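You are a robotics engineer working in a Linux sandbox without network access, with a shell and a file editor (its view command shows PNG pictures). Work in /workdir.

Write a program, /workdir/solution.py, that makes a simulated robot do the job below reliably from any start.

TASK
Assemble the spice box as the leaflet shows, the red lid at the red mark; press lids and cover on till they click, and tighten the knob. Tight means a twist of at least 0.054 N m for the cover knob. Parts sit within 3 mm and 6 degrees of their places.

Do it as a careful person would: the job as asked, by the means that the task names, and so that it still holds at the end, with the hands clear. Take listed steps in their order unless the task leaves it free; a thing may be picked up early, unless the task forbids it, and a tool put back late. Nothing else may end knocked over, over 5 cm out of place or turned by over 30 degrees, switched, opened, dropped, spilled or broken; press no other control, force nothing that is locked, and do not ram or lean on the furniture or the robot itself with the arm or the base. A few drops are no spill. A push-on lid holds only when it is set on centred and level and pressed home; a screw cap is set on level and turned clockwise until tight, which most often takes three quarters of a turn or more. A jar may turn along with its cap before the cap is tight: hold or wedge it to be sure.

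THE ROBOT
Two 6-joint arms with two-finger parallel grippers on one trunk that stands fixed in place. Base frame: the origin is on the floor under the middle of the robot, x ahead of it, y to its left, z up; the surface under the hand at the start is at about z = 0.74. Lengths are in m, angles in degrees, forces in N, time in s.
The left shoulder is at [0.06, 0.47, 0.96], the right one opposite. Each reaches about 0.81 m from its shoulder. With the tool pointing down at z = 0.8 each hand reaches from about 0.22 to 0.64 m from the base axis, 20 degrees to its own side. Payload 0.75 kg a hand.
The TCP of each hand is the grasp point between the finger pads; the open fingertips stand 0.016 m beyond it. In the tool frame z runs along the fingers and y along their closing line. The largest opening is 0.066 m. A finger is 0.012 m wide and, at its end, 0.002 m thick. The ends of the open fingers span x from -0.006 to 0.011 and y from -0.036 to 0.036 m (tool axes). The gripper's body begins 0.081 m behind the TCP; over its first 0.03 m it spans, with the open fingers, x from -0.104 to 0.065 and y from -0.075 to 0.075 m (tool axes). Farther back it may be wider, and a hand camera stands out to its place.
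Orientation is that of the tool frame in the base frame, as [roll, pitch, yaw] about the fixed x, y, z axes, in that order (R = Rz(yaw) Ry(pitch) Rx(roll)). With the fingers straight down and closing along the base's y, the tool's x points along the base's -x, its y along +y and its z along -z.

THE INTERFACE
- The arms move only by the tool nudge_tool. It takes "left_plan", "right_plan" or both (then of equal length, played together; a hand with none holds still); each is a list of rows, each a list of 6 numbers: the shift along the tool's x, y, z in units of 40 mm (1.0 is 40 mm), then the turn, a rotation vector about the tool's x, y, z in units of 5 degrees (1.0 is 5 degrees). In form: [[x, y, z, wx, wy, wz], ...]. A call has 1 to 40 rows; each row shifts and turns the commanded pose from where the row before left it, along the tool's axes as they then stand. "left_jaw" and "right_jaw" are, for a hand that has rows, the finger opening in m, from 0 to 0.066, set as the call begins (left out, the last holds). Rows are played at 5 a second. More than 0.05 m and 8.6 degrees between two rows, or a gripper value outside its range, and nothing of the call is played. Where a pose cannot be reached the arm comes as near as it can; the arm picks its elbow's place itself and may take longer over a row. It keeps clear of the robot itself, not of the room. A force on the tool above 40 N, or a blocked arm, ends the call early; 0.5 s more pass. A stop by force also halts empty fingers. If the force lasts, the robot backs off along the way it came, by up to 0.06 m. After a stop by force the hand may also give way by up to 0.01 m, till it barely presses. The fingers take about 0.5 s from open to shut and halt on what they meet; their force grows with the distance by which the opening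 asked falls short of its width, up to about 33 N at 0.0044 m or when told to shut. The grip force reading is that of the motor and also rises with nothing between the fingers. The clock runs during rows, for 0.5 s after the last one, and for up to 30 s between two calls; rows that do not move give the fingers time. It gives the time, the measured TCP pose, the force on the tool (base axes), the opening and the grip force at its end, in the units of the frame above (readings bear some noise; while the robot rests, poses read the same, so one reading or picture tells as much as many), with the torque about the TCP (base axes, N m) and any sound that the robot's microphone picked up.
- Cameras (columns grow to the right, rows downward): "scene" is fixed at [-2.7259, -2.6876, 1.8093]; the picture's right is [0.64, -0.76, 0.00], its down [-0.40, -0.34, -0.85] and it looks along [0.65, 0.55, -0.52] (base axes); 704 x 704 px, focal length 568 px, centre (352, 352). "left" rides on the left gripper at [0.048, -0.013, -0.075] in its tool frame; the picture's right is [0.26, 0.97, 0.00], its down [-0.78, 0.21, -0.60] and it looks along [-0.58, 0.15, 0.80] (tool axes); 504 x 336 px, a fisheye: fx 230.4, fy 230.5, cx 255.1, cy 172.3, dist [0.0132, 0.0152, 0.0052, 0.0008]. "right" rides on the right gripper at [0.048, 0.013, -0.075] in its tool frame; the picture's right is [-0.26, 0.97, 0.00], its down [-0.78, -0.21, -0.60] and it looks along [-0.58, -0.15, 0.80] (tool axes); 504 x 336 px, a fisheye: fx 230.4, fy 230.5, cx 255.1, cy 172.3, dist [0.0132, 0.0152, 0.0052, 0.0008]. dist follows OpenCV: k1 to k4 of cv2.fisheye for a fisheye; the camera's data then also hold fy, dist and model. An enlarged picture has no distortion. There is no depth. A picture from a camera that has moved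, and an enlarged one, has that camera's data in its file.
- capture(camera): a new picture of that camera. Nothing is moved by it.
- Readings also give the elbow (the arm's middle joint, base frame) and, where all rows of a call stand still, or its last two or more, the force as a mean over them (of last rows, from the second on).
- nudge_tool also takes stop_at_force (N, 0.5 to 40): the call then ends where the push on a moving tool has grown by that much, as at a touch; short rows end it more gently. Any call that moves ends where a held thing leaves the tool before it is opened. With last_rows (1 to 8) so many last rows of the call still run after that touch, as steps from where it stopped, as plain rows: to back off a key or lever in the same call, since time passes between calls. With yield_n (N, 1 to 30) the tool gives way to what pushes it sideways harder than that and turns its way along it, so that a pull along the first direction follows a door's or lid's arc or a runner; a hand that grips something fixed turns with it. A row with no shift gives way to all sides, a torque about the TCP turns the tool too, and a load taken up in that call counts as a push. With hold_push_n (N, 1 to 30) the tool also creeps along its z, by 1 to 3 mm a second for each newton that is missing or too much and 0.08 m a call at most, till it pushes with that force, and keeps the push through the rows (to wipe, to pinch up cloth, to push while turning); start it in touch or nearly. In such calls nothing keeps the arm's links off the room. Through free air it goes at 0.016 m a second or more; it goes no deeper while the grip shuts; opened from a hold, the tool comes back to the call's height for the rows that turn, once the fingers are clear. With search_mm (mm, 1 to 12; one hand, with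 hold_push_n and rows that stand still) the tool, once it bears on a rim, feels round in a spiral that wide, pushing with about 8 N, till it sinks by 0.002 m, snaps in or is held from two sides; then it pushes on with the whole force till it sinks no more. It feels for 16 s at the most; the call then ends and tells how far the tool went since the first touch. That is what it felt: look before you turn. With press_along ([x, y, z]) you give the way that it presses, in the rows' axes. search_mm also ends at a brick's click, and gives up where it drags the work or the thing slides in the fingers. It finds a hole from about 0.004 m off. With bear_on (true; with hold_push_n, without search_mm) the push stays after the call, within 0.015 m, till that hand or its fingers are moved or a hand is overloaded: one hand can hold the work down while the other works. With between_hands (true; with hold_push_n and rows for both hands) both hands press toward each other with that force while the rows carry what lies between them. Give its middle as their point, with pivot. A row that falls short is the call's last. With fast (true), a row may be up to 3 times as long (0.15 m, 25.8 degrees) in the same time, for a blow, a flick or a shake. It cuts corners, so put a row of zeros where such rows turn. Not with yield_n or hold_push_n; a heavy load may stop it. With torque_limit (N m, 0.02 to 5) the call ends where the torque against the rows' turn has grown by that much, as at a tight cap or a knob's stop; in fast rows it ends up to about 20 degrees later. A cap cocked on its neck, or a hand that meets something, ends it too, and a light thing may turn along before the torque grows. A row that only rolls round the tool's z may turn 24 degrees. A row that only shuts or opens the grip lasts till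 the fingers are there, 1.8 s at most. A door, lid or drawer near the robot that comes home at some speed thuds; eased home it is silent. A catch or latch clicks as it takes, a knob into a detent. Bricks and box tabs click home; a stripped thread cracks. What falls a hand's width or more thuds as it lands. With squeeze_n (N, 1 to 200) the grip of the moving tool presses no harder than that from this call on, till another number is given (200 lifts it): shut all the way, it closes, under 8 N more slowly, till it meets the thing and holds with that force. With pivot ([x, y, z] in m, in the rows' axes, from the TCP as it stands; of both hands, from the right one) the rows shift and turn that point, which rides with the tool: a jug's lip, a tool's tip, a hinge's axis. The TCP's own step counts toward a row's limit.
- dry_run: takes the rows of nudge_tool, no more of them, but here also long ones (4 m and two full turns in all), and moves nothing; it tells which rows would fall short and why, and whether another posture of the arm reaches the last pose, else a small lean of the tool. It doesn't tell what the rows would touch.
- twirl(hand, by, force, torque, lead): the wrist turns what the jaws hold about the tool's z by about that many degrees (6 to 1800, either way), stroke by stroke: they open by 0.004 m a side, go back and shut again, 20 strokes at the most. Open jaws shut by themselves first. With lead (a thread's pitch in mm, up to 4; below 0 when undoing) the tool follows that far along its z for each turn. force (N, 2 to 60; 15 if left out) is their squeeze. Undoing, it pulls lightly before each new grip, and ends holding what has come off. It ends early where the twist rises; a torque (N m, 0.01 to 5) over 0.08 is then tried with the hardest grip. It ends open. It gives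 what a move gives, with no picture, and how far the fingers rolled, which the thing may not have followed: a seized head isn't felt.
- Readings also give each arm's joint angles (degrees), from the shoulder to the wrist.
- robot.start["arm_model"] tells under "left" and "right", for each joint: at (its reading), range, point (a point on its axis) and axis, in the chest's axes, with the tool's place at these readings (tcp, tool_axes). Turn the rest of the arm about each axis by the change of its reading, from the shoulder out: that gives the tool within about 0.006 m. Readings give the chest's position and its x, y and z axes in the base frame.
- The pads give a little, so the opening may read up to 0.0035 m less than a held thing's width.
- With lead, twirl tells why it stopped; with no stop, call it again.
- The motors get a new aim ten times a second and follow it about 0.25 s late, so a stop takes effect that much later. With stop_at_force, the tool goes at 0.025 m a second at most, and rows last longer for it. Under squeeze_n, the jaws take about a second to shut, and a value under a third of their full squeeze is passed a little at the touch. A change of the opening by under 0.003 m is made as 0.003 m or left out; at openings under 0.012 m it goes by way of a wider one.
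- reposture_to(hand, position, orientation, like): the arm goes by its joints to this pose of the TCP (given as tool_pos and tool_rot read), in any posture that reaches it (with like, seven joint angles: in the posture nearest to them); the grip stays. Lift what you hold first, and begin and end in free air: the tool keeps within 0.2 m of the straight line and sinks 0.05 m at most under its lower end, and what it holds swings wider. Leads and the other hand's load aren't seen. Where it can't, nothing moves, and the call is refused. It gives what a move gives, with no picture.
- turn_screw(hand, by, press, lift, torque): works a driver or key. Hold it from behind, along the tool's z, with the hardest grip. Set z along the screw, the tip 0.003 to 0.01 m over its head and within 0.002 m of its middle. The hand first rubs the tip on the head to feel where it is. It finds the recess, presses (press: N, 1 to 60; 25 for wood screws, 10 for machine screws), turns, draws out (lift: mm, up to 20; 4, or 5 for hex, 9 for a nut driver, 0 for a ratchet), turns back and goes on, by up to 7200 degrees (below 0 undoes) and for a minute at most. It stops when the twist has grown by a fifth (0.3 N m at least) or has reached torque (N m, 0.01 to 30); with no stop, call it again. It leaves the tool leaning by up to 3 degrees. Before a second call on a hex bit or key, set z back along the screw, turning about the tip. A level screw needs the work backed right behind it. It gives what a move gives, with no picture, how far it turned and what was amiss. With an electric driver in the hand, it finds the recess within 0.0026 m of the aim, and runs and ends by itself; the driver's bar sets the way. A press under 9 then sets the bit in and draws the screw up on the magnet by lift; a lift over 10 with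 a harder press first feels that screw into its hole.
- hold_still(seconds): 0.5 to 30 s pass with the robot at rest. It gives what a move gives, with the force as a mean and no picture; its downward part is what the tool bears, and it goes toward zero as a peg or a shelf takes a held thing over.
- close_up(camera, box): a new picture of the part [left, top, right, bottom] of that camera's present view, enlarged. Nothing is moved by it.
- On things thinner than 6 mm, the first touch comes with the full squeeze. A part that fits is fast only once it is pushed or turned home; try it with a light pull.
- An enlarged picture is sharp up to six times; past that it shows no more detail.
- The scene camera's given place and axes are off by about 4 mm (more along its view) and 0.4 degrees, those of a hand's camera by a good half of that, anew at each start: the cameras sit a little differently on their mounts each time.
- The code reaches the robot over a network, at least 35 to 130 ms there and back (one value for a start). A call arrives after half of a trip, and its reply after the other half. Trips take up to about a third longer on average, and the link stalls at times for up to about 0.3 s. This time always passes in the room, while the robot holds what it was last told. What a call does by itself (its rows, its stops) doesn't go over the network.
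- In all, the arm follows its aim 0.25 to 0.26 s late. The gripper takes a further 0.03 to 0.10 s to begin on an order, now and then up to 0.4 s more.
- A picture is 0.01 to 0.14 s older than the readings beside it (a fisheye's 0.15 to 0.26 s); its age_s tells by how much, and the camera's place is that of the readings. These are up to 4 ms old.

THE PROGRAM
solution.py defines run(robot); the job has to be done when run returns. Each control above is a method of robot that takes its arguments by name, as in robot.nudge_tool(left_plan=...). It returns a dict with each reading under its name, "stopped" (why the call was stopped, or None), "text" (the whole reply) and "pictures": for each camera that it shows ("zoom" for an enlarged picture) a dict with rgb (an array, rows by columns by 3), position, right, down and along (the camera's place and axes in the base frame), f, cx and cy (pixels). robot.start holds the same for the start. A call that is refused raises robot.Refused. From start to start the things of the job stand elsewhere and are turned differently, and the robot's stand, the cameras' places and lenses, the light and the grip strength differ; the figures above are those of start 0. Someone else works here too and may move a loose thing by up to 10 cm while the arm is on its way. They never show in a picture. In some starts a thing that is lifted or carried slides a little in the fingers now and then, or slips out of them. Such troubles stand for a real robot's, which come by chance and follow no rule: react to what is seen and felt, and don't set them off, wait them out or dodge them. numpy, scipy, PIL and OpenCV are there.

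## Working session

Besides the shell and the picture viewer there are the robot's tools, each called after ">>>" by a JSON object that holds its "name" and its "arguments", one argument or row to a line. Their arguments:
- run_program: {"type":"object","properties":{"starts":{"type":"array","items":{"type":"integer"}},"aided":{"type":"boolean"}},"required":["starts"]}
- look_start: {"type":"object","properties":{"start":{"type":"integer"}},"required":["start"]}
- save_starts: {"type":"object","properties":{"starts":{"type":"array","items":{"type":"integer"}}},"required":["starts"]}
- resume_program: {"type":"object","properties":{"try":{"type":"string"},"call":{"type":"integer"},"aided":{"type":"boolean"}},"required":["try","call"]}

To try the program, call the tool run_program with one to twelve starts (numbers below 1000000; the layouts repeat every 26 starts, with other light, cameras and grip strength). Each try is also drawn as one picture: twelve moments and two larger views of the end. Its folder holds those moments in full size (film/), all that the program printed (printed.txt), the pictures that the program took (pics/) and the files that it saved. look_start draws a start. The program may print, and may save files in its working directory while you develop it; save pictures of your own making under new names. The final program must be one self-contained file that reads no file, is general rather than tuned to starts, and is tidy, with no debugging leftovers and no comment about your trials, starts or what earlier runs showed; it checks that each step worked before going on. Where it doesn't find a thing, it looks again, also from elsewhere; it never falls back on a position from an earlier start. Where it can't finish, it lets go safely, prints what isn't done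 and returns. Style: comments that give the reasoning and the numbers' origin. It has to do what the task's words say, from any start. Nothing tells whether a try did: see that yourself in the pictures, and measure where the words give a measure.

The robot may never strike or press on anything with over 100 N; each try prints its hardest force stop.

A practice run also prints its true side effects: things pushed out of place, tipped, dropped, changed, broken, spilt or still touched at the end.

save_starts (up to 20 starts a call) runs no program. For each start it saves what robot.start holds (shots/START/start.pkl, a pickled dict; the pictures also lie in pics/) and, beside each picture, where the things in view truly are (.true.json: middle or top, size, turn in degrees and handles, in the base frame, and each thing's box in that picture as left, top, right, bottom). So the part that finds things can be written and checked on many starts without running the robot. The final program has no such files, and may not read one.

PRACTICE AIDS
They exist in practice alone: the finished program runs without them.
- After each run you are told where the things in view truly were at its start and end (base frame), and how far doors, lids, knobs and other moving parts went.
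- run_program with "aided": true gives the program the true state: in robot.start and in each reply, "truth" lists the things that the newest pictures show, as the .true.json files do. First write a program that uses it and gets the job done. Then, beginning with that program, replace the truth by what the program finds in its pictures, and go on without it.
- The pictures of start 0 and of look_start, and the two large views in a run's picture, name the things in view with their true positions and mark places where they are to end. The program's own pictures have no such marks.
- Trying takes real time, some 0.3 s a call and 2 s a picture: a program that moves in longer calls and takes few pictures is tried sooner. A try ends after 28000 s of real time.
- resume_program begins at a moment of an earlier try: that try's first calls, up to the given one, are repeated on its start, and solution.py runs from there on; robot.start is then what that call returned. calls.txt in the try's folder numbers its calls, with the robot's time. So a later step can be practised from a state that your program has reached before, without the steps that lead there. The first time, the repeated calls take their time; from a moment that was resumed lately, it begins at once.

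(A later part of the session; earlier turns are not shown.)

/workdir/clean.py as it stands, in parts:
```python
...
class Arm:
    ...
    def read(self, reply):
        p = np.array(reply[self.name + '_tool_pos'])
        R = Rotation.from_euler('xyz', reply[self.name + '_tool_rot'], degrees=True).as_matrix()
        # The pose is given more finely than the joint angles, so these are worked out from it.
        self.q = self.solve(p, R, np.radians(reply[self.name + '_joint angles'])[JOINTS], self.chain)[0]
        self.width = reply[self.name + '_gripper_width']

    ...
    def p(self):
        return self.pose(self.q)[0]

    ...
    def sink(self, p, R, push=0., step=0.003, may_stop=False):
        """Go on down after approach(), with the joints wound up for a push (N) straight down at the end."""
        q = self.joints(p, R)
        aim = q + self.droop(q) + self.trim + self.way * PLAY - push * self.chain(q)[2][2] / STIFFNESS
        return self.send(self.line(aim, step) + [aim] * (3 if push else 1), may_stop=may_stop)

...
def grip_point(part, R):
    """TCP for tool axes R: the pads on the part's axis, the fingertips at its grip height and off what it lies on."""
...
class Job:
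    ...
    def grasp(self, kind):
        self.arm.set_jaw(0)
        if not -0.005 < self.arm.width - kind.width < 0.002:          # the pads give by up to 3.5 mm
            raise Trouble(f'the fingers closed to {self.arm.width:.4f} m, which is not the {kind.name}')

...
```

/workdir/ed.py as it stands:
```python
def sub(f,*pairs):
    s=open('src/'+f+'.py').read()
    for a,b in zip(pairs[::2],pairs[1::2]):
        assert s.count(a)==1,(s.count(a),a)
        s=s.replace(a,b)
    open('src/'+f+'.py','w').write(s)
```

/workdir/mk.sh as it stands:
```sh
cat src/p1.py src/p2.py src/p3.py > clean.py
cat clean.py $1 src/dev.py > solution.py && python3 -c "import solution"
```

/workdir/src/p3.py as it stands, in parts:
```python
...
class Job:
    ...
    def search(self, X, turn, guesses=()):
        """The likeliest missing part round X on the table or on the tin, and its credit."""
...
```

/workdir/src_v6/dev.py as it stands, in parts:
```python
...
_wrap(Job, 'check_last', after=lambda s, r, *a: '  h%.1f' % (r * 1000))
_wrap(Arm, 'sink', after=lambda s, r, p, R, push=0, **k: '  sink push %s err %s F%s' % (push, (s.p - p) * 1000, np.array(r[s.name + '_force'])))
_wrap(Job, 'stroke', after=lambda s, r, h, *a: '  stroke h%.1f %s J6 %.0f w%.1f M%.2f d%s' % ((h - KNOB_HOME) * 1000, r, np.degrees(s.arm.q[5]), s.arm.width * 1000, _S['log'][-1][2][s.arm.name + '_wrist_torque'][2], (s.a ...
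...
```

```bash
cd /workdir; grep -v -E "^    (#[0-9]+ )?fit|^  app |^  scan" runs/056_start21/out.txt | sed 's/  sink push /s/; s/ err //; s/  offset /o/; s/  */ /g' | tr '\n' ';' | sed 's/STEP/\nSTEP/g' | cut -c1-1500 | head -12
```

```text
STEP #244 the white lid;PLAN #244 white [711 255] left c1.4 35/0 ;s0[ 3.0 -3.9 6.9] F[ 1.2 -0.9 1.9]; picked w12.7 held [22.5 0.1 30.8];o[-4.1 -2.5 31.8];o[-0.8 2.1 5.7];o[ 0.1 -1.0 5.0]; # FORCED -3.5 0;s8[ 0.9 -0.5 2.7] F[ 0.1 -0.1 10.1];s18[ 1.2 -1.0 2.1] F[ 4.9 -5.5 14.9];s0[ 0.3 -0.7 0.4] F[ 1.5 -1.4 1.5]; # TRUE [('white cup lid', 3, [0.467, -0.064, 0.796])];o[-0.9 -0.9 26.3];o[-0.6 -0.1 4.9];s8[-0.7 0.4 1.9] F[-0.4 2.7 9.2]; #270 stopped in row 3 (left hand): the held thing left the tool;the white lid: the lid left the fingers;
STEP #270 the white lid;SURVEY #278;SURVEYED #361 missing [('lid', 'white')]; h45.9;DROPPEDIN #363 True;
STEP #363 the white lid;PLAN #363 white [468 -65] right c0.7 10/0 ;s0[-0.7 0.8 0.3] F[1.1 1.3 3.3]; picked w13.5 held [ 6.4 -0.2 29.1];o[-0.6 0.5 26.4];o[0.9 0.1 3.6];s8[-0.5 0.2 1.6] F[-1.7 -1.9 9.8];s18[-0.2 0.6 1.4] F[ 2.0 1.6 17.1]; #378 heard: snap;s28[-0.2 0.2 0.2] F[ 1.8 1.4 21.6];s0[-0.7 0.6 1.3] F[-1.5 -2.3 5.0]; h44.7;
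STEP #382 the black lid;PLAN #382 black [583 -54] right c1.1 30/0 ;s0[-0.8 -0.4 0.8] F[-0.3 -1.1 1.3]; picked w13.3 held [12.5 -0.1 29.4];o[ 0.4 6.1 35.0];o[0.1 1.7 4.5];o[0.3 0.3 4.7]; # FORCED 3.5 0;s8[-1.0 -0.5 1.1] F[-1.9 -2.5 12.4];s18[-0.9 -0.6 -0.4] F[ 0.5 -2.4 17.5]; #400 heard: snap;s28[-1.2 -1.4 -1.4] F[-0.8 -2.7 22.3];s0[ 0.7 1.4 -0.5] F[ 1.6 -0.2 6.3]; h43.9;
STEP #404 the green lid;PLAN #404 green [ 677 -329] right c0.5 20/0 ;s0[-1.7 -0.1 -2.8] F[-8.1 -2.0 2.0]; picked w13.5 held [ 6.5 -0.1 27.2];o[ 3.9 6.7 31.7];o[1.5 5.6 5.8];o[1.1 1.3 4.3];o[-0.2 -0.1 5.3]; # FORCED -3 2;s8[0.2 2.6 4.7] F[-1.0 -0.4 15.9];s18[-0.8 2.9 4.3] F[-0.9 -1.3 21.9];s0[-1.6 0.6 0.1] F[-0.8 -1.8 6.5]; # TRUE [('spice cup', 5, [0.357, -0.084, 0.768]), ('green cup lid', 5, [0.353, -0.083, 0.798])];o[ 0.9 1.0 29.5];o[0.7 1.3 4.6];o[-0.6 -0.5 4.1];s8[-0.7 -0.5 1.1] F[ 0.1 -2.3 10.6];s18[-0.6 -0.3 0.9] F[-2.0 -2.8 16.5]; #437 heard: snap;s28[-0.3 -1.1 -0.0] F[ 0.1 -0.8 21.2];s0[-0.6 -0.2 1.2] F[-0.4 -2.8 6.1]; h43.6;
STEP #441 the orange lid;PLAN #441 orange [ 580 -236] right c0.3 10/0 ;s0[-4.3 -1.5 -3.5] F[-6.9 -2.0 2.5]; picked w13.5 held [ 1.2 -0.1 26.9];o[ 0.2 1.2 30.4];o[0.2 1.2 2.4];o[ 0.0 -0.0 3.3]; # FORCED 0 3.5;s8[-1.4 2.4 5.2] F[-2.1 -2.9 14.7];s18[-2.1 3.9 4.6] F[-1.9 -3.2 19.8];s0[-0.9 0.4 0.1] F[-1.6 -3.0 4.0]; # TRUE [('spice cup', 8, [0.406, -0.041, 0.769]), ('orange cup lid', 2, [0.401, -0.036, 0.799])];o[ 1.4 0.6 32.8];o[0.1 1.5 5.1];o[1.3 0.2 3.9];o[ 0.5 -0.2 3.5];s8[-0.2 -0.3 0.5] F[ 0.3 -0.2 10.7]; #471 heard: snap;s18[ 0.0 -0.4 -0.6] F[-0.8 -2.4 16.1];s0[-0.4 -0.1 0.6] F[-0.9 -2.1 5.1]; h44.0;
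STEP #475 the blue lid;PLAN #475 blue [619 40] left c1.9 35/0 ;s0[ 2.5 -1.6 4.5] F[-3.3 3.7 1.1]; picked w13.5 held [20.0 0.2 29.6];o[-2.8 -5.4 34.5];o[ 0.3 -1.2 4.6];o[ 0.2 -0.5 5.3]; # FORCED -3.5 0;s8[-1.0 -1.4 2.3] F[-1.9 1.1 10.3];s18[ 0.5 -1.1 0.6] F[ 1.0 0.6 15.2];s28[ 1.1 -0.6 0.2] F[ 3.8 -3.4 20.9];s38[-0.1 -0.1 -0.8] F[ 2.6 -2.4 25.4];s48[-2.4 1.2 -6.6] F[ 4.1 -3.1 29.8];s0[ 0.2 -0.6 0.5] F[-1.4 4.2 4.0]; # TRUE [('spice cup', 2, [0.453, 0.0, 0.767]), ('blue cup lid', 12, [0.45, 0.002, 0.798])];o[ 5.0 -5.7 37.4];o[-4.1 2.5 8.2];o[-1.3 -0.1 3.8];o[-0.1 -1.3 4.5];o[ 0.2 -0.7 4.0];s8[ 0.3 0.1 -0.0] F[ 0.3 -0.3 7.2]; #513 heard: snap;s18[ 0.5 0.8 -1.3] F[ 1.2 -0.9 13.7];s0[-0.0 0.3 -0.0] F[0.9 0.2 3.0]; h42.7;
STEP #517 the yellow lid;PLAN #517 yellow [631 136] left c0.7 25/0 ;s0[-0.6 -0.1 -0.4] F[-2.3 1.6 1.9]; picked w13.5 held [11.4 0.2 28.9];o[ 3.0 -2.0 33.9];o[ 0.8 -2.5 4.6];o[ 0.2 -0.9 5.8]; # FORCED 3 -2;s8[-1.9 -1.9 3.1] F[-1.5 3.3 10.4];s18[-0.6 -1.1 1.7] F[-1.3 4.6 18.9];s28[-0.0 0.5 0.7] F[ 0.3 1.4 22.7];s38[-0.1 1.0 0.0] F[-0.6 2.5 28.2];s48[-0.8 1.0 -1.5] F[ 1.3 0.5 34.2];s0[ 0.3 0.3 -0.1] F[0.7 2.5 5.6]; # TRUE [('spice cup', 1, [0.345, -0.024, 0.767]), ('yellow cup lid', 6, [0.345, -0.024, 0.797])];o[ 0.9 -4.0 36.9];o[-0.9 -2.1 4.4];o[-0.8 -0.8 5.2];o[ 0.1 -0.6 4.8];s8[0.1 0.5 0.7] F[ 0.3 0.8 10.2];s18[-0.2 0.2 0.4] F[ 0.6 -1.4 16.5]; #553 heard: snap;s28[-0.4 0.6 -0.7] F[-0.6 1.1 21.4];s0[-0.1 -0.5 0.8] F[ 0.1 -0.3 3.8]; h43.4;
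STEP #557 the red lid;PLAN #557 red [ 584 -128] right c0.5 20/0 ;s0[-1.3 -0.8 0.1] F[-1.9 -2.1 1.5]; picked w13.5 held [10.2 -0.1 30.3];o[ 1.9 7.4 34.7];o[1.2 2.7 5.1];o[0.9 0.1 4.4]; # FORCED -4 0;s8[0.3 1.1 1.6] F[-0.9 -1.3 8.7];s18[1.5 1.6 0.6] F[ 0.2 -0.7 14.9];s28[ 1.4 1.3 -0.6] F[ 2.8 3.7 18.6];s38[ 1.3 0.9 -2.4] F[ 4.4 3.8 25.4];s48[ 0.9 0.8 -2.9] F[ 4.9 5.9 28.4];s0[-0.0 0.8 0.2] F[0.7 0.0 3.7]; # TRUE [('red cup lid', 9, [0.39, 0.018, 0.797])];o[-1.3 1.9 37.9];o[1.5 0.6 5.5];o[-1.0 0.6 3.8];o[-0.3 -0.2 3.0];s8[-0.1 -0.5 -0.4] F[ 0.2 -2.2 7.7];s18[ 0.1 -0.6 -0.6] F[ 2.5 2.2 15.1]; #592 heard: snap;s28[ 0.5 -0.8 -1.5] F[ 1.2 1.1 19.6];s0[ 0.1 0.2 -0.5] F[1.3 1.1 2.4]; h42.8;
STEP #596 the cover;PLAN #596 cover [ 411 -297] right c0.0 10/0 ;s0[-1.3 0.8 -0.3] F[ 0.8 -0.9 2.3]; picked w25.0 held [12.2 -0.4 70.7];o[ 3.0 1.3 34.7];o[-0.5 -1.3 1.6];o[ 0.9 -0.1 3.1]; # FORCED -3.5 0;s8[-0.6 0.1 3.5] F[-1.0 -3.4 12.7];s18[-0.5 -0.0 3.5] F[-2.8 -3.7 17.2];s0[-0.2 0.3 -0.0] F[ 0.0 -1.7 4.3]; # TRUE [('clear cover', 3, [0.403, -0.045, 0.803])];o[ 4.2 5.1 46.3];o[ 0.5 -0.4 2.5];s8[ 0.3 -0.5 -0.7] F[-0.6 -1.6 5.8];s18[ 0.5 -0.3 -0.8] F[ 2.2 0.4 14.9]; #625 heard: snap;s28[ 0.8 -0.8 -1.8] F[ 4.9 3.8 20.1];s0[ 0.5 -0.4 -0.9] F[2.4 1.6 2.4]; h19.6;
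STEP #629 the knob;PLAN #629 knob [ 609 -354] right c0.0 10/0 ;s0[-2.1 -0.3 -0.1] F[-0.5 -0.7 1.8]; picked w28.3 held [ 4.5 -0.1 31.2];o[-0.4 6.7 28.9];o[0.9 3.1 5.3];o[0.4 0.8 4.3];s0[0.4 1.5 3.0] F[1.3 0.4 8.0];o[0.3 1.4 3.0];s6[0.4 0.9 2.6] F[ 0.0 -3.3 7.9];o[0.5 0.9 2.5];s12[ 0.4 -0.1 -0.2] F[ 1.4 -0.5 10.8];o[1.1 0.1 0.1];s0[1.0 0.2 0.1] F[2.2 0.4 5.4]; h90.1;
```

```bash
cd /workdir && python3 - <<'EOF'
import glob,re,numpy as np
rows=[]
for f in sorted(glob.glob('runs/04[0-7]_*/out.txt')+glob.glob('runs/05*/out.txt')+glob.glob('runs/03[5-9]_*/out.txt')):
    L=open(f).read().split('\n'); plan=None; last=None; apps=[]
    for l in L:
        if l.startswith('PLAN'): plan=l; apps=[]
        if l.startswith('  app'): apps.append([float(x) for x in re.search(r'\[(.*?)\]',l).group(1).split()])
        if l.startswith('  sink push 0'): last=[float(x) for x in re.search(r'err \[(.*?)\]',l).group(1).split()]
        if l.startswith('  picked') and plan and apps:
            w=float(re.search(r'w([\d.]+)',l).group(1)); h=[float(x) for x in re.search(r'held \[(.*?)\]',l).group(1).split()]
            rows.append((f[5:16],plan.split()[2],w,last,apps[-1],len(apps),h,plan[-22:])); plan=None
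z=np.array([r[3][2] for r in rows]); az=np.array([r[4][2] for r in rows])
print(len(rows), np.percentile(z,[0,1,5,25,50,75,95,99,100]), np.corrcoef(z,az)[0,1], np.polyfit(az,z,1), np.std(z-az))
for r in sorted(rows,key=lambda r:-r[3][2])[:14]: print(r)
print()
for r in sorted(rows,key=lambda r:r[3][2])[:8]: print(r)
print(np.bincount([r[5] for r in rows]))
print([ (k,np.mean(abs(az)>k)) for k in (2,2.5,3,4)])
EOF
```

```text
465 [-3.7   -3.436 -2.9   -1.    -0.2    0.5    2.28   4.752  6.9  ] 0.17745841235698856 [ 0.15727002 -0.25367729] 2.1121566439350334
('056_start21', 'white', 12.7, [3.0, -3.9, 6.9], [2.1, -2.7, 2.5], 1, [22.5, 0.1, 30.8], '1 255] left c1.4 35/0 ')
('042_start62', 'blue', 13.4, [3.2, -2.7, 6.8], [0.6, -0.5, -0.0], 1, [22.1, -0.0, 30.3], '9  36] left c2.0 35/0 ')
('047_start82', 'red', 13.4, [1.8, 1.9, 6.3], [2.2, -0.2, 2.3], 1, [24.0, -0.2, 27.8], ' -19] right c2.8 45/0 ')
('055_start21', 'white', 13.5, [3.1, -3.5, 5.3], [2.1, -2.6, 3.4], 1, [20.8, 0.2, 29.4], '1 255] left c1.4 35/0 ')
('035_start28', 'blue', 13.5, [1.8, -2.3, 5.2], [1.6, -0.9, 2.0], 1, [23.4, 0.3, 26.9], '0  39] left c2.6 45/0 ')
('056_start21', 'blue', 13.5, [2.5, -1.6, 4.5], [1.5, -1.6, 1.8], 2, [20.0, 0.2, 29.6], '9  40] left c1.9 35/0 ')
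('050_start21', 'white', 13.5, [2.2, -3.0, 4.4], [1.5, -2.6, 1.9], 1, [19.9, 0.2, 29.3], '1 255] left c1.4 35/0 ')
('047_start82', 'black', 13.5, [1.7, -1.4, 3.7], [2.6, -1.4, 7.8], 1, [13.3, -0.0, 27.4], '9  66] left c1.5 35/0 ')
('047_start82', 'yellow', 13.5, [2.1, -0.5, 3.7], [2.1, -0.4, 2.7], 2, [8.7, 0.0, 32.2], '0 236] left c0.3 10/0 ')
('042_start57', 'black', 13.4, [1.3, -0.9, 3.6], [1.1, -0.2, 4.1], 1, [17.5, 0.1, 29.1], '7  47] left c1.5 35/0 ')
('043_start64', 'blue', 13.5, [-0.1, -0.6, 3.4], [-1.1, 1.2, -1.7], 2, [15.5, -0.0, 30.9], '9  51] left c1.2 30/0 ')
('047_start79', 'black', 13.6, [1.7, -1.1, 3.4], [0.2, 0.2, 0.3], 1, [16.5, 0.0, 30.1], '9  11] left c1.1 30/0 ')
('041_start36', 'cup', 47.7, [1.2, 1.0, 3.2], [0.8, -1.0, -2.1], 1, [19.5, -0.2, 50.3], ' 104] right c0.8 20/0 ')
('041_start31', 'cover', 25.1, [2.0, -1.2, 3.1], [0.1, 0.6, 1.3], 1, [36.4, -0.1, 65.8], '140] left c0.9 30/-20 ')

('045_start58', 'knob', 28.2, [-5.5, 1.1, -3.7], [-2.2, 0.7, -2.5], 1, [8.6, 0.7, 28.1], ' 57] left c0.8 30/-20 ')
('044_start52', 'green', 13.7, [-4.1, 0.8, -3.6], [-0.8, 0.9, 0.2], 2, [1.6, -0.1, 27.2], '-290] right c0.3 10/0 ')
('035_start26', 'red', 13.5, [-3.7, 0.1, -3.5], [0.9, -0.7, 3.4], 1, [7.1, -0.1, 27.7], ' -90] right c0.7 25/0 ')
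('047_start82', 'green', 13.5, [-2.9, -0.8, -3.5], [0.1, 1.0, -0.3], 1, [4.2, -0.1, 27.6], '-225] right c0.4 15/0 ')
('056_start21', 'orange', 13.5, [-4.3, -1.5, -3.5], [-1.5, -1.2, -0.3], 1, [1.2, -0.1, 26.9], '-236] right c0.3 10/0 ')
('042_start81', 'green', 13.5, [-2.4, 0.4, -3.4], [-1.1, 0.1, 0.3], 1, [7.7, -0.1, 27.3], '-337] right c0.7 25/0 ')
('035_start26', 'blue', 13.5, [-3.0, 0.8, -3.3], [0.2, -0.9, 0.7], 1, [7.2, 0.1, 27.3], '6  87] left c0.7 25/0 ')
('041_start31', 'green', 13.6, [-2.5, -0.2, -3.3], [-1.7, -1.5, 0.0], 1, [6.1, -0.0, 27.6], '-255] right c0.5 20/0 ')
[  0 422  42   1]
[(2, np.float64(0.1956989247311828)), (2.5, np.float64(0.11612903225806452)), (3, np.float64(0.06236559139784946)), (4, np.float64(0.034408602150537634))]
```

```bash
cd /workdir && PYTHONPATH=. python3 - <<'EOF'
from ed import sub
sub('p3',"""        arm.sink(grip_point(seen, R), R)
        self.grasp(kind)
""","""        p = grip_point(seen, R)
        arm.sink(p, R)
        if arm.p[2] > p[2] + 0.003:       # a stretched arm may stop short, and would hold only the part's very top
            arm.sink(p - 0.8 * (arm.p - p), R)
        self.grasp(kind)
""")
EOF
sh mk.sh; awk 'length>120' clean.py; diff final_v1.py clean.py
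```

```text
736c736,737
<         self.send(aims + aims[-1:] * 2, jaw)                          # at rest by the time that a picture shows
---
>         # A push may have left the aim far off. The rows at the end bring the arm to rest before a picture.
>         self.send(self.line(aims[0], 0.04) + aims[1:] + aims[-1:] * 2, jaw)
759,760c760,761
<         for i in range(1, len(path), 38):
<             self.follow(path[i:i + 38], jaw)
---
>         for i in range(1, len(path), 35):                             # a call takes 40 rows, and follow() adds some
>             self.follow(path[i:i + 35], jaw)
782c783,785
<         n = int(norm(self.chain(aim)[0] - self.chain(self.aim)[0]) / step) + 1
---
>         """Aims from the present one to another, by at most step and 7 degrees a row; over 8.6 would be refused."""
>         p, R, _ = self.chain(np.array([self.aim, aim]))
>         n = int(max(norm(p[1] - p[0]) / step, np.degrees(norm(turn_of(R[0].T @ R[1]))) / 7)) + 1
1197c1200,1203
<         arm.sink(grip_point(seen, R), R)
---
>         p = grip_point(seen, R)
>         arm.sink(p, R)
>         if arm.p[2] > p[2] + 0.003:       # a stretched arm may stop short, and would hold only the part's very top
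>             arm.sink(p - 0.8 * (arm.p - p), R)
1300c1306
<         pose = self.holding_at(self.tin.point(place) + 0.001 * UP, R)
---
>         arm, pose = self.arm, self.holding_at(self.tin.point(place) + 0.001 * UP, R)
1302,1304c1308,1312
<             reply = self.arm.sink(*pose, push, may_stop=True)
<             riding = push > PUSHES[0] and self.arm.p[2] > pose[0][2] + 0.0018     # one that is in is within 1 mm
<             if 'snap' in reply['text'] or reply['stopped'] or riding:
---
>             reply = arm.sink(*pose, push, may_stop=True)
>             if 'snap' in reply['text']:
>                 return True
>             riding = push > PUSHES[0] and arm.p[2] > pose[0][2] + 0.0018          # one that is in is within 1 mm
>             if reply['stopped'] or riding:
1306c1314
<         return 'snap' in reply['text']
---
>         return 'snap' in arm.sink(arm.p, arm.R)['text']               # eases off; a late snap is told only now
```

>>> {"name": "run_program", "arguments": {
  "starts": [99,108,114,106,122],
  "aided": true
}}

```text
start 99: the program ran to its end; ended at 826 s after 466 calls; force stops 0; side effects: none; picture: runs/057_start99/film.png
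truly, at the start (base frame, m): spice tin middle [0.407, -0.043, 0.756], turned -169.0 degrees; spice cup middle [0.528, 0.131, 0.762], turned 26.0 degrees; spice cup middle [0.306, 0.189, 0.762], turned 156.0 degrees; spice cup middle [0.596, 0.295, 0.762], turned -106.0 degrees; spice cup middle [0.361, 0.277, 0.762], turned 41.0 degrees; spice cup middle [0.442, 0.127, 0.762], turned -84.0 degrees; spice cup middle [0.471, 0.292, 0.762], turned -82.0 degrees; spice cup middle [0.583, 0.22, 0.762], turned -88.0 degrees; red cup lid middle [0.584, -0.128, 0.751], turned -88.0 degrees; yellow cup lid middle [0.63, 0.138, 0.751], turned -105.0 degrees; green cup lid middle [0.676, -0.329, 0.751], turned -14.0 degrees; black cup lid middle [0.583, -0.051, 0.751], turned -80.0 degrees; white cup lid middle [0.71, 0.256, 0.751], turned 64.0 degrees; blue cup lid middle [0.619, 0.039, 0.751], turned -167.0 degrees; orange cup lid middle [0.579, -0.234, 0.751], turned -101.0 degrees; clear cover middle [0.408, -0.3, 0.777], turned 83.0 degrees
truly, at the end (base frame, m): spice tin middle [0.403, -0.046, 0.756], turned -174.0 degrees; spice cup middle [0.409, -0.11, 0.766], turned -1.0 degrees; spice cup middle [0.344, -0.021, 0.766], turned 142.0 degrees; spice cup middle [0.454, -0.008, 0.766], turned -168.0 degrees; spice cup middle [0.396, 0.017, 0.766], turned -3.0 degrees; spice cup middle [0.402, -0.046, 0.766], turned -104.0 degrees; spice cup middle [0.351, -0.084, 0.766], turned -106.0 degrees; spice cup middle [0.461, -0.072, 0.766], turned -138.0 degrees; red cup lid middle [0.396, 0.017, 0.794], turned -71.0 degrees; yellow cup lid middle [0.344, -0.021, 0.794], turned -138.0 degrees; green cup lid middle [0.351, -0.084, 0.794], turned 19.0 degrees; black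 cup lid middle [0.409, -0.11, 0.794], turned -68.0 degrees; white cup lid middle [0.461, -0.072, 0.794], turned 25.0 degrees; blue cup lid middle [0.454, -0.008, 0.794], turned 158.0 degrees; orange cup lid middle [0.402, -0.046, 0.794], turned -79.0 degrees; clear cover middle [0.403, -0.046, 0.798], turned 102.0 degrees
The spice box is assembled.
calls 466 cpu 52

start 108: the program ran to its end; ended at 865 s after 478 calls; force stops 0; side effects: none; picture: runs/057_start108/film.png
truly, at the start (base frame, m): spice tin middle [0.411, 0.069, 0.756], turned -95.0 degrees; spice cup middle [0.452, 0.314, 0.762], turned 74.0 degrees; spice cup middle [0.312, 0.259, 0.762], turned -85.0 degrees; spice cup middle [0.308, 0.34, 0.762], turned -68.0 degrees; spice cup middle [0.501, 0.233, 0.762], turned 128.0 degrees; spice cup middle [0.613, 0.41, 0.762], turned 51.0 degrees; spice cup middle [0.411, 0.403, 0.762], turned -100.0 degrees; spice cup middle [0.527, 0.321, 0.762], turned -83.0 degrees; red cup lid middle [0.632, -0.018, 0.751], turned -63.0 degrees; yellow cup lid middle [0.61, 0.236, 0.751], turned -166.0 degrees; green cup lid middle [0.572, -0.223, 0.751], turned -78.0 degrees; black cup lid middle [0.619, 0.065, 0.751], turned -79.0 degrees; white cup lid middle [0.655, 0.317, 0.751], turned 176.0 degrees; blue cup lid middle [0.648, 0.15, 0.751], turned -67.0 degrees; orange cup lid middle [0.584, -0.133, 0.751], turned -99.0 degrees; clear cover middle [0.405, -0.186, 0.777], turned -94.0 degrees
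truly, at the end (base frame, m): spice tin middle [0.407, 0.071, 0.756], turned -100.0 degrees; spice cup middle [0.471, 0.061, 0.766], turned 58.0 degrees; spice cup middle [0.43, 0.011, 0.766], turned -99.0 degrees; spice cup middle [0.385, 0.131, 0.766], turned -112.0 degrees; spice cup middle [0.408, 0.071, 0.766], turned 103.0 degrees; spice cup middle [0.344, 0.082, 0.766], turned -2.0 degrees; spice cup middle [0.449, 0.121, 0.766], turned -165.0 degrees; spice cup middle [0.367, 0.022, 0.766], turned -77.0 degrees; red cup lid middle [0.344, 0.082, 0.794], turned -24.0 degrees; yellow cup lid middle [0.367, 0.022, 0.794], turned 156.0 degrees; green cup lid middle [0.43, 0.011, 0.794], turned -55.0 degrees; black cup lid middle [0.471, 0.061, 0.794], turned -111.0 degrees; white cup lid middle [0.449, 0.121, 0.794], turned 145.0 degrees; blue cup lid middle [0.385, 0.131, 0.794], turned -109.0 degrees; orange cup lid middle [0.408, 0.071, 0.794], turned -79.0 degrees; clear cover middle [0.407, 0.071, 0.798], turned -61.0 degrees
The spice box is assembled.
calls 478 cpu 52

start 114: the program ran to its end; ended at 1216 s after 696 calls; force stops 0; side effects: none; picture: runs/057_start114/film.png
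truly, at the start (base frame, m): spice tin middle [0.441, -0.042, 0.756], turned -90.0 degrees; spice cup middle [0.319, 0.109, 0.762], turned -89.0 degrees; spice cup middle [0.335, 0.196, 0.762], turned -72.0 degrees; spice cup middle [0.478, 0.222, 0.762], turned -116.0 degrees; spice cup middle [0.448, 0.138, 0.762], turned -73.0 degrees; spice cup middle [0.533, 0.121, 0.762], turned 10.0 degrees; spice cup middle [0.47, 0.322, 0.762], turned 123.0 degrees; spice cup middle [0.364, 0.295, 0.762], turned 10.0 degrees; red cup lid middle [0.642, -0.14, 0.751], turned -79.0 degrees; yellow cup lid middle [0.643, 0.123, 0.751], turned -103.0 degrees; green cup lid middle [0.729, -0.336, 0.751], turned 88.0 degrees; black cup lid middle [0.602, -0.033, 0.751], turned -80.0 degrees; white cup lid middle [0.615, 0.323, 0.751], turned -54.0 degrees; blue cup lid middle [0.617, 0.036, 0.751], turned -90.0 degrees; orange cup lid middle [0.639, -0.238, 0.751], turned 27.0 degrees; clear cover middle [0.435, -0.279, 0.777], turned -92.0 degrees
truly, at the end (base frame, m): spice tin middle [0.438, -0.043, 0.756], turned -93.0 degrees; spice cup middle [0.437, -0.043, 0.766], turned -111.0 degrees; spice cup middle [0.374, -0.039, 0.766], turned -87.0 degrees; spice cup middle [0.502, -0.047, 0.766], turned -88.0 degrees; spice cup middle [0.402, -0.097, 0.766], turned -63.0 degrees; spice cup middle [0.466, -0.1, 0.766], turned -41.0 degrees; spice cup middle [0.473, 0.011, 0.766], turned 72.0 degrees; spice cup middle [0.409, 0.014, 0.766], turned -26.0 degrees; red cup lid middle [0.374, -0.039, 0.794], turned -66.0 degrees; yellow cup lid middle [0.402, -0.097, 0.794], turned -134.0 degrees; green cup lid middle [0.466, -0.1, 0.794], turned 114.0 degrees; black cup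 lid middle [0.502, -0.047, 0.794], turned -83.0 degrees; white cup lid middle [0.473, 0.011, 0.794], turned -90.0 degrees; blue cup lid middle [0.409, 0.014, 0.794], turned -129.0 degrees; orange cup lid middle [0.437, -0.043, 0.794], turned 49.0 degrees; clear cover middle [0.438, -0.043, 0.798], turned -74.0 degrees
the black lid: the lid is not to be seen where it was
the black lid: the tin is not to be seen where it was
the black lid: the lid does not go home
the black lid: the lid is not to be seen where it was
The spice box is assembled.
calls 696 cpu 100

start 106: the program ran to its end; ended at 850 s after 465 calls; force stops 0; side effects: none; picture: runs/057_start106/film.png
truly, at the start (base frame, m): spice tin middle [0.445, -0.04, 0.756], turned -90.0 degrees; spice cup middle [0.432, 0.329, 0.762], turned 156.0 degrees; spice cup middle [0.35, 0.128, 0.762], turned 11.0 degrees; spice cup middle [0.66, 0.326, 0.762], turned -51.0 degrees; spice cup middle [0.447, 0.141, 0.762], turned -9.0 degrees; spice cup middle [0.525, 0.148, 0.762], turned -95.0 degrees; spice cup middle [0.345, 0.333, 0.762], turned -66.0 degrees; spice cup middle [0.467, 0.247, 0.762], turned -129.0 degrees; red cup lid middle [0.625, -0.123, 0.751], turned -88.0 degrees; yellow cup lid middle [0.644, 0.112, 0.751], turned -12.0 degrees; green cup lid middle [0.559, -0.346, 0.751], turned 171.0 degrees; black cup lid middle [0.641, -0.044, 0.751], turned 46.0 degrees; white cup lid middle [0.553, 0.245, 0.751], turned -80.0 degrees; blue cup lid middle [0.639, 0.04, 0.751], turned -89.0 degrees; orange cup lid middle [0.553, -0.189, 0.751], turned -81.0 degrees; clear cover middle [0.398, -0.32, 0.777], turned -89.0 degrees
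truly, at the end (base frame, m): spice tin middle [0.438, -0.049, 0.756], turned -94.0 degrees; spice cup middle [0.473, 0.003, 0.766], turned 105.0 degrees; spice cup middle [0.465, -0.106, 0.766], turned 5.0 degrees; spice cup middle [0.373, -0.045, 0.766], turned -89.0 degrees; spice cup middle [0.437, -0.049, 0.766], turned -27.0 degrees; spice cup middle [0.502, -0.054, 0.766], turned -83.0 degrees; spice cup middle [0.409, 0.009, 0.766], turned -108.0 degrees; spice cup middle [0.401, -0.101, 0.766], turned -135.0 degrees; red cup lid middle [0.373, -0.045, 0.794], turned -71.0 degrees; yellow cup lid middle [0.401, -0.101, 0.794], turned -44.0 degrees; green cup lid middle [0.465, -0.106, 0.794], turned -165.0 degrees; black cup lid middle [0.502, -0.054, 0.794], turned 30.0 degrees; white cup lid middle [0.473, 0.003, 0.794], turned -107.0 degrees; blue cup lid middle [0.409, 0.009, 0.794], turned -140.0 degrees; orange cup lid middle [0.437, -0.049, 0.794], turned -66.0 degrees; clear cover middle [0.438, -0.049, 0.798], turned -69.0 degrees
The spice box is assembled.
calls 465 cpu 51

start 122: the program ran to its end; ended at 908 s after 523 calls; force stops 0; side effects: none; picture: runs/057_start122/film.png
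truly, at the start (base frame, m): spice tin middle [0.434, -0.063, 0.756], turned -97.0 degrees; spice cup middle [0.381, 0.134, 0.762], turned -87.0 degrees; spice cup middle [0.309, 0.201, 0.762], turned -11.0 degrees; spice cup middle [0.314, 0.319, 0.762], turned -31.0 degrees; spice cup middle [0.502, 0.117, 0.762], turned 25.0 degrees; spice cup middle [0.405, 0.205, 0.762], turned 98.0 degrees; spice cup middle [0.452, 0.332, 0.762], turned 180.0 degrees; spice cup middle [0.624, 0.115, 0.762], turned 147.0 degrees; red cup lid middle [0.608, -0.113, 0.751], turned -85.0 degrees; yellow cup lid middle [0.71, 0.215, 0.751], turned 12.0 degrees; green cup lid middle [0.549, -0.254, 0.751], turned -105.0 degrees; black cup lid middle [0.641, -0.028, 0.751], turned -95.0 degrees; white cup lid middle [0.505, 0.2, 0.751], turned 2.0 degrees; blue cup lid middle [0.605, 0.04, 0.751], turned -90.0 degrees; orange cup lid middle [0.636, -0.204, 0.751], turned -47.0 degrees; clear cover middle [0.378, -0.306, 0.777], turned 180.0 degrees
truly, at the end (base frame, m): spice tin middle [0.431, -0.064, 0.756], turned -100.0 degrees; spice cup middle [0.452, -0.124, 0.766], turned -82.0 degrees; spice cup middle [0.367, -0.052, 0.766], turned -27.0 degrees; spice cup middle [0.409, -0.004, 0.766], turned -65.0 degrees; spice cup middle [0.431, -0.063, 0.766], turned 7.0 degrees; spice cup middle [0.389, -0.113, 0.766], turned 64.0 degrees; spice cup middle [0.472, -0.015, 0.766], turned 149.0 degrees; spice cup middle [0.494, -0.074, 0.766], turned 134.0 degrees; red cup lid middle [0.367, -0.052, 0.794], turned -68.0 degrees; yellow cup lid middle [0.389, -0.113, 0.794], turned -28.0 degrees; green cup lid middle [0.452, -0.124, 0.794], turned -89.0 degrees; black cup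 lid middle [0.494, -0.074, 0.794], turned -73.0 degrees; white cup lid middle [0.472, -0.015, 0.794], turned -18.0 degrees; blue cup lid middle [0.409, -0.004, 0.794], turned -108.0 degrees; orange cup lid middle [0.431, -0.063, 0.794], turned -28.0 degrees; clear cover middle [0.431, -0.064, 0.798], turned -164.0 degrees
outer cup 4: the cup is not to be seen where it was
The spice box is assembled.
calls 523 cpu 63
```

```bash
cd /workdir; awk '/STEP.*black lid/{f=1} /STEP.*green lid/{f=0} f' runs/057_start114/out.txt | awk '/^SURVEY /{s=1} /^SURVEYED/{s=0} !s' | grep -v -E "fit colour" | cut -c1-150 | head -150
```

```text
STEP #244 the black lid
PLAN #244 black [600 -31] right c2.1 35/-10 
    #247 fit black 0.01 v1.0 d[6.5 7.6 0.4] lean[ 0.4 -0.1] T[ 4 10  0]
the black lid: the lid is not to be seen where it was
STEP #247 the black lid
    #251 fit tin 0.32 v0.7 d[0.6 0.3 0.5] lean[ 0.1 -0.0] T[-2 -1  0]
    #251 fit tin 0.31 v0.7 d[ 0.6 -0.9  0.5] lean[ 0.1 -0.1] T[-2 -1  0]
    #252 fit tin 0.28 v0.8 d[-0.1  0.1  0.6] lean[-0.0 -0.2] T[-3 -1  1]
SURVEYED #291 missing []
STEP #291 the black lid
PLAN #291 black [606 -36] right c2.1 40/20 
    #294 fit black 0.53 v1.0 d[ 2.6 -5.2  4.0] lean[ 0.1 -0.0] T[ 7 -8  4]
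  app [ 0.4 -0.2  1.5] trim [  1  13  -3  29  15 -57] q [ 33  61  51  31  34 -38] way [ 1 -1]
    #296 fit black 0.56 v1.0 d[-0.1 -0.2  0.2] lean[ 0.1 -0.1] T[ 7 -8  4]
  sink push 0 err [0.3 0.0 2.2] F[-3.9 -2.4  2.7]
    #300 fit black 0.50 v0.7 d[ 0.1  0.1 -0.0] lean[0.3 0.4] T[ 7 -8  5] tilt1
    #300 fit black 0.09 v0.7 d[-0.0  0.0 -0.0] lean[0.2 0.7] T[ 7 -8  5] tilt1
  picked w13.4 held [16.9 -0.1 27.7]
    #302 fit tin 0.04 v0.3 d[ 1.1  1.6 -3.5] lean[-0.7  0.7] T[-1  1 -3]
the black lid: the tin is not to be seen where it was
STEP #302 the black lid
  set_down right [608.9 -41.1 744.3] 40/20 lean 0
    #304 fit black 0.49 v0.7 d[-0.0  0.0 -0.0] lean[0.4 0.5] T[ 6 -9  4] tilt1
    #304 fit black 0.47 v0.7 d[-0.0  0.0 -0.0] lean[0.3 0.5] T[ 6 -9  4] tilt1
  app [-0.5 -0.1  1.3] trim [  5  25  -6  16 -12 -50] q [ 33  62  50  31  34 -39] way [ 1 -1]
  sink push 2 err [ 1.4 -0.0 -0.0] F[-0.4 -0.1  1.4]
    #310 fit tin 0.32 v0.7 d[-0.4  0.0  0.7] lean[0.2 0.0] T[-2 -1  1]
    #310 fit tin 0.32 v0.7 d[-0.4 -1.1  0.6] lean[ 0.2 -0.0] T[-2 -1  1]
    #311 fit tin 0.28 v0.7 d[-0.2  0.2  0.5] lean[ 0.1 -0.3] T[-2 -1  1]
SURVEYED #346 missing []
STEP #346 the black lid
PLAN #346 black [606 -32] right c3.6 35/-10 
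    #349 fit black 0.54 v1.0 d[ 1.0 -8.4 -0.8] lean[-0.1 -0.1] T[ 4 -9 -1]
  app [-0.2  0.4 -0.6] trim [  6  14  10  -8 -20 -29] q [39 63 45 -7 39 22] way [ 1 -1]
    #351 fit black 0.55 v1.0 d[ 0.1 -0.5  0.1] lean[-0.0 -0.1] T[ 4 -9 -1]
  sink push 0 err [-0.3  1.9  2.4] F[-4.2 -3.3  1.3]
    #355 fit black 0.52 v0.7 d[1.5 0.6 0.7] lean[-0.0  0.3] T[ 3 -9 -1] tilt1
    #355 fit black -0.01 v0.8 d[-0.0  0.0 -0.0] lean[0.8 0.5] T[  3 -11  -1] tilt1
  picked w13.4 held [17.0 -0.2 29.1]
    #357 fit tin 0.25 v0.3 d[ 5.0 -9.3 -4.6] lean[-0.1  0.2] T[  3 -10  -3]
    #357 fit black 0.52 v0.7 d[ 0.1 -0.1 -0.0] lean[-0.1 -0.2] T[ 3 -9 -3]
    #357 fit black 0.53 v0.7 d[-0.0  0.0 -0.0] lean[-0.0 -0.1] T[ 3 -9 -3]
  offset [-6.7 12.7 35.3]
  app [-1.2  0.4 -1.6] trim [ -1   5   8 -12 -23 -23] q [ 49  45  73 -29  38  61] way [1 1]
    #359 fit tin 0.26 v0.3 d[ 0.3 -1.1 -0.4] lean[-0.8  0.5] T[  3 -11  -4]
    #359 fit black 0.45 v0.7 d[-0.1 -0.1  0.0] lean[0.2 0.1] T[  2 -11  -3] tilt1
    #359 fit black 0.45 v0.7 d[-0.0  0.0 -0.0] lean[0.1 0.2] T[  2 -11  -3] tilt1
  offset [-0.9  1.4  1.9]
  app [0.3 0.6 1.0] trim [ -3   7   9  -3 -21 -36] q [ 49  44  74 -29  38  62] way [1 1]
    #361 fit tin 0.28 v0.3 d[ 1.2 -0.8 -0.7] lean[-1.1  0.5] T[  3 -11  -4]
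    #361 fit black 0.49 v0.7 d[ 0.1 -0.1  0.0] lean[-0.3 -0.3] T[  3 -10  -3]
    #361 fit black 0.49 v0.7 d[0.0 0.0 0.0] lean[-0.2 -0.2] T[  3 -10  -3]
  offset [0.2 0.9 4.4]
  sink push 8 err [-1.4  2.6  1.7] F[1.3 0.6 8.6]
  sink push 18 err [-0.5  0.7 -0.1] F[-1.5 -2.2 16.7]
  sink push 28 err [-0.7  0.3 -0.4] F[-0.6 -1.4 21.4]
  sink push 38 err [-1.8 -0.4 -4.8] F[ 0.8  0.6 23.7]
  sink push 48 err [-2.0 -0.8 -5.7] F[ 5.5  4.7 31.6]
  sink push 0 err [0.4 0.5 0.5] F[-0.8 -2.2  5.5]
    #370 fit tin 0.25 v0.3 d[-0.4 -0.2 -0.4] lean[ 0.3 -0.0] T[  2 -11  -3]
    #370 fit black 0.22 v0.7 d[-0.4 -0.2  7.6] lean[-0.5 -0.8] T[  3 -10   2] tilt8
    #370 fit black -0.02 v0.7 d[-0.0  0.0 -0.0] lean[-0.3 -0.6] T[  4 -10  -6] tilt8
  offset [ 1.1  1.7 40.6]
  app [0.3 0.9 0.2] trim [  1   9   6 -19   5 -19] q [ 49  45  73 -29  37  61] way [1 1]
    #372 fit tin 0.24 v0.3 d[ 0.1  0.0 -0.5] lean[-0.2  0.1] T[  2 -11  -4]
    #372 fit black 0.22 v0.7 d[-0.1  0.0  0.5] lean[-0.8 -0.4] T[  3 -11   3] tilt9
    #372 fit black 0.23 v0.7 d[0.0 0.0 0.0] lean[ 0.0 -0.3] T[  3 -11   2] tilt9
  offset [0.3 1.6 4.5]
  app [-0.6 -1.0 -1.9] trim [  4   7  -1 -27  10 -10] q [ 49  45  74 -29  37  61] way [1 1]
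    #374 fit tin 0.24 v0.3 d[ 0.0 -0.1 -0.2] lean[-0.6  0.5] T[  2 -11  -4]
    #374 fit black 0.18 v0.7 d[-0.2  0.2  1.8] lean[-2.9 -0.7] T[  2 -10   5] tilt9
    #374 fit black 0.20 v0.7 d[0.0 0.0 0.0] lean[0.3 0.1] T[  2 -10   3] tilt9
  offset [-0.2 -1.1  1.6]
  sink push 8 err [ 0.1 -0.8  3.0] F[-2.4 -3.3 11.2]
  sink push 18 err [ 0.2 -0.3  2.6] F[-1.3 -2.6 18.0]
  sink push 0 err [-0.1  1.2  0.7] F[ 0.8 -0.6  4.8]
    #380 fit tin 0.26 v0.3 d[ 0.8 -0.1 -0.8] lean[0.0 0.1] T[  2 -11  -4]
    #380 fit black 0.20 v0.7 d[0.0 0.2 1.0] lean[-3.2 -0.8] T[  3 -10   3] tilt7
    #380 fit black 0.20 v0.7 d[-0.0  0.0 -0.0] lean[-0.6 -0.2] T[  3 -11   2] tilt7
  offset [ 0.6  0.9 32.7]
  app [-0.3  0.3 -0.1] trim [ -4  -5  28 -29 -33  -9] q [ 49  45  73 -29  38  61] way [1 1]
    #382 fit tin 0.25 v0.3 d[ 0.2 -0.2 -0.2] lean[-0.3  0.0] T[  3 -11  -4]
    #382 fit black 0.22 v0.7 d[0.1 0.0 0.3] lean[-1.1  0.0] T[  3 -10   3] tilt8
    #382 fit black 0.20 v0.6 d[-0.0 -0.0 -0.0] lean[0.1 0.3] T[  3 -10   2] tilt8
  offset [-0.3  0.6  3.7]
  sink push 8 err [1.3 0.5 2.7] F[1.8 0.9 9.6]
  sink push 18 err [0.7 0.5 2.2] F[ 0.6 -0.7 17.1]
  sink push 0 err [1.3 0.5 0.8] F[0.8 1.3 2.8]
the black lid: the lid does not go home
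STEP #386 the black lid
  set_down right [606.9 -41.1 739.2] 35/-9 lean 0
    #388 fit black 0.44 v0.6 d[-0.6 -0.4 -1.5] lean[3.5 1.9] T[ 3 -9  2] tilt4
    #388 fit black 0.10 v0.7 d[-0.0 -0.0 -0.0] lean[-0.1  0.1] T[ 4 -9  3] tilt4
  app [ 1.4 -0.1  1.0] trim [ -3 -25  89 -16 -85  -4] q [ 40  62  49 -12  32  27] way [ 1 -1]
  sink push 2 err [1.6 1.8 2.9] F[1.1 0.8 1.2]
    #394 fit tin 0.31 v0.7 d[ 0.1 -0.0  0.1] lean[0.2 0.1] T[-2 -1  0]
    #394 fit tin 0.06 v0.6 d[ 0.3 -0.7 -1.2] lean[-0.0  0.5] T[119  70  -1]
    #395 fit tin 0.28 v0.8 d[0.0 0.1 0.7] lean[-0.1 -0.2] T[-2 -1  1]
SURVEYED #435 missing []
STEP #435 the black lid
PLAN #435 black [608 -32] right c4.3 35/10 
    #438 fit black 0.02 v1.0 d[-1.6 11.3  1.3] lean[ 0.6 -0.5] T[-11 -57   1]
the black lid: the lid is not to be seen where it was
STEP #438 the black lid
    #442 fit tin 0.32 v0.7 d[-0.8  0.2  0.8] lean[ 0.2 -0.0] T[-2 -1  1]
    #442 fit tin 0.32 v0.7 d[-0.8 -1.0  0.8] lean[ 0.2 -0.1] T[-2 -1  1]
    #443 fit tin 0.28 v0.8 d[-0.2  0.3  0.4] lean[-0.0 -0.3] T[-2 -1  1]
SURVEYED #481 missing []
STEP #481 the black lid
PLAN #481 black [579 -79] right c1.1 25/30 
    #484 fit black 0.51 v1.0 d[ 4.4 -4.4  2.9] lean[0.3 0.1] T[ 3 -5  3]
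  app [ 1.3 -2.0 -1.5] trim [  3 -10  36   5 -20 -39] q [ 31  60  49  21  52 -39] way [1 1]
    #486 fit black 0.52 v0.9 d[0.5 0.1 1.2] lean[0.2 0.1] T[ 4 -5  4]
  sink push 0 err [-3.0 -2.2 -3.4] F[-7.4 -4.9  3.1]
    #490 fit black 0.52 v0.5 d[0.8 1.6 0.4] lean[0.4 0.2] T[ 4 -5  4]
    #490 fit black 0.02 v0.6 d[0.0 0.0 0.0] lean[0.2 0.5] T[ 5 -7  4]
  picked w13.4 held [ 6.5 -0.1 27.5]
    #492 fit tin 0.21 v0.4 d[ 5.7 -5.3  1.7] lean[-0.0  0.1] T[ 3 -6  3]
    #492 fit black 0.55 v0.5 d[ 0.1 -0.0 -0.3] lean[-0.4 -0.3] T[ 3 -5  3] tilt1
    #492 fit black 0.55 v0.5 d[-0.0  0.0  0.0] lean[-0.6 -0.7] T[ 3 -5  4] tilt1
  offset [-5.9  7.7 30.7]
  app [ 0.1 -0.2 -0.3] trim [  1 -16  49  24 -36 -62] q [ 39  46  67  17  45 -28] way [1 1]
    #494 fit tin 0.23 v0.3 d[ 0.3 -2.0  1.7] lean[-0.2  0.1] T[ 4 -8  5]
    #494 fit black 0.49 v0.5 d[ 0.0 -0.0 -0.1] lean[0.2 0.3] T[ 4 -5  4]
    #494 fit black 0.48 v0.5 d[-0.0  0.0  0.0] lean[0.1 0.2] T[ 4 -5  4]
  offset [-0.0  1.6  1.8]
  app [ 0.6 -0.3  0.4] trim [  2 -14  47  29 -32 -68] q [ 39  46  68  18  44 -28] way [1 1]
    #496 fit tin 0.23 v0.4 d[-0.2  0.1 -0.2] lean[-0.2  0.1] T[ 3 -8  5]
    #496 fit black 0.48 v0.5 d[-0.0 -0.0  0.0] lean[-0.0 -0.0] T[ 4 -5  3]
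    #496 fit black 0.47 v0.5 d[-0.0  0.0  0.0] lean[-0.1 -0.0] T[ 4 -5  3]
  offset [ 1.0 -0.4  4.4]
  sink push 8 err [ 0.3 -0.8  1.8] F[ 1.2 -0.3 10.3]
  sink push 18 err [ 0.3 -0.5 -1.4] F[-0.9 -0.1 13.0]
   #499 heard: snap
  sink push 28 err [ 0.3 -0.7 -3.3] F[ 5.4  4.4 20.5]
  sink push 0 err [-0.0 -0.6 -1.6] F[ 0.4 -0.8  2.2]
    #503 fit tin 0.23 v0.3 d[-0.4  0.2  0.3] lean[ 0.0 -0.3] T[ 3 -7  5]
    #503 fit lid 0.49 v1.0 d[ 0.5  0.2 -1.8] lean[0.2 0.1] T[ 3 -5  3]
  h41.2
```

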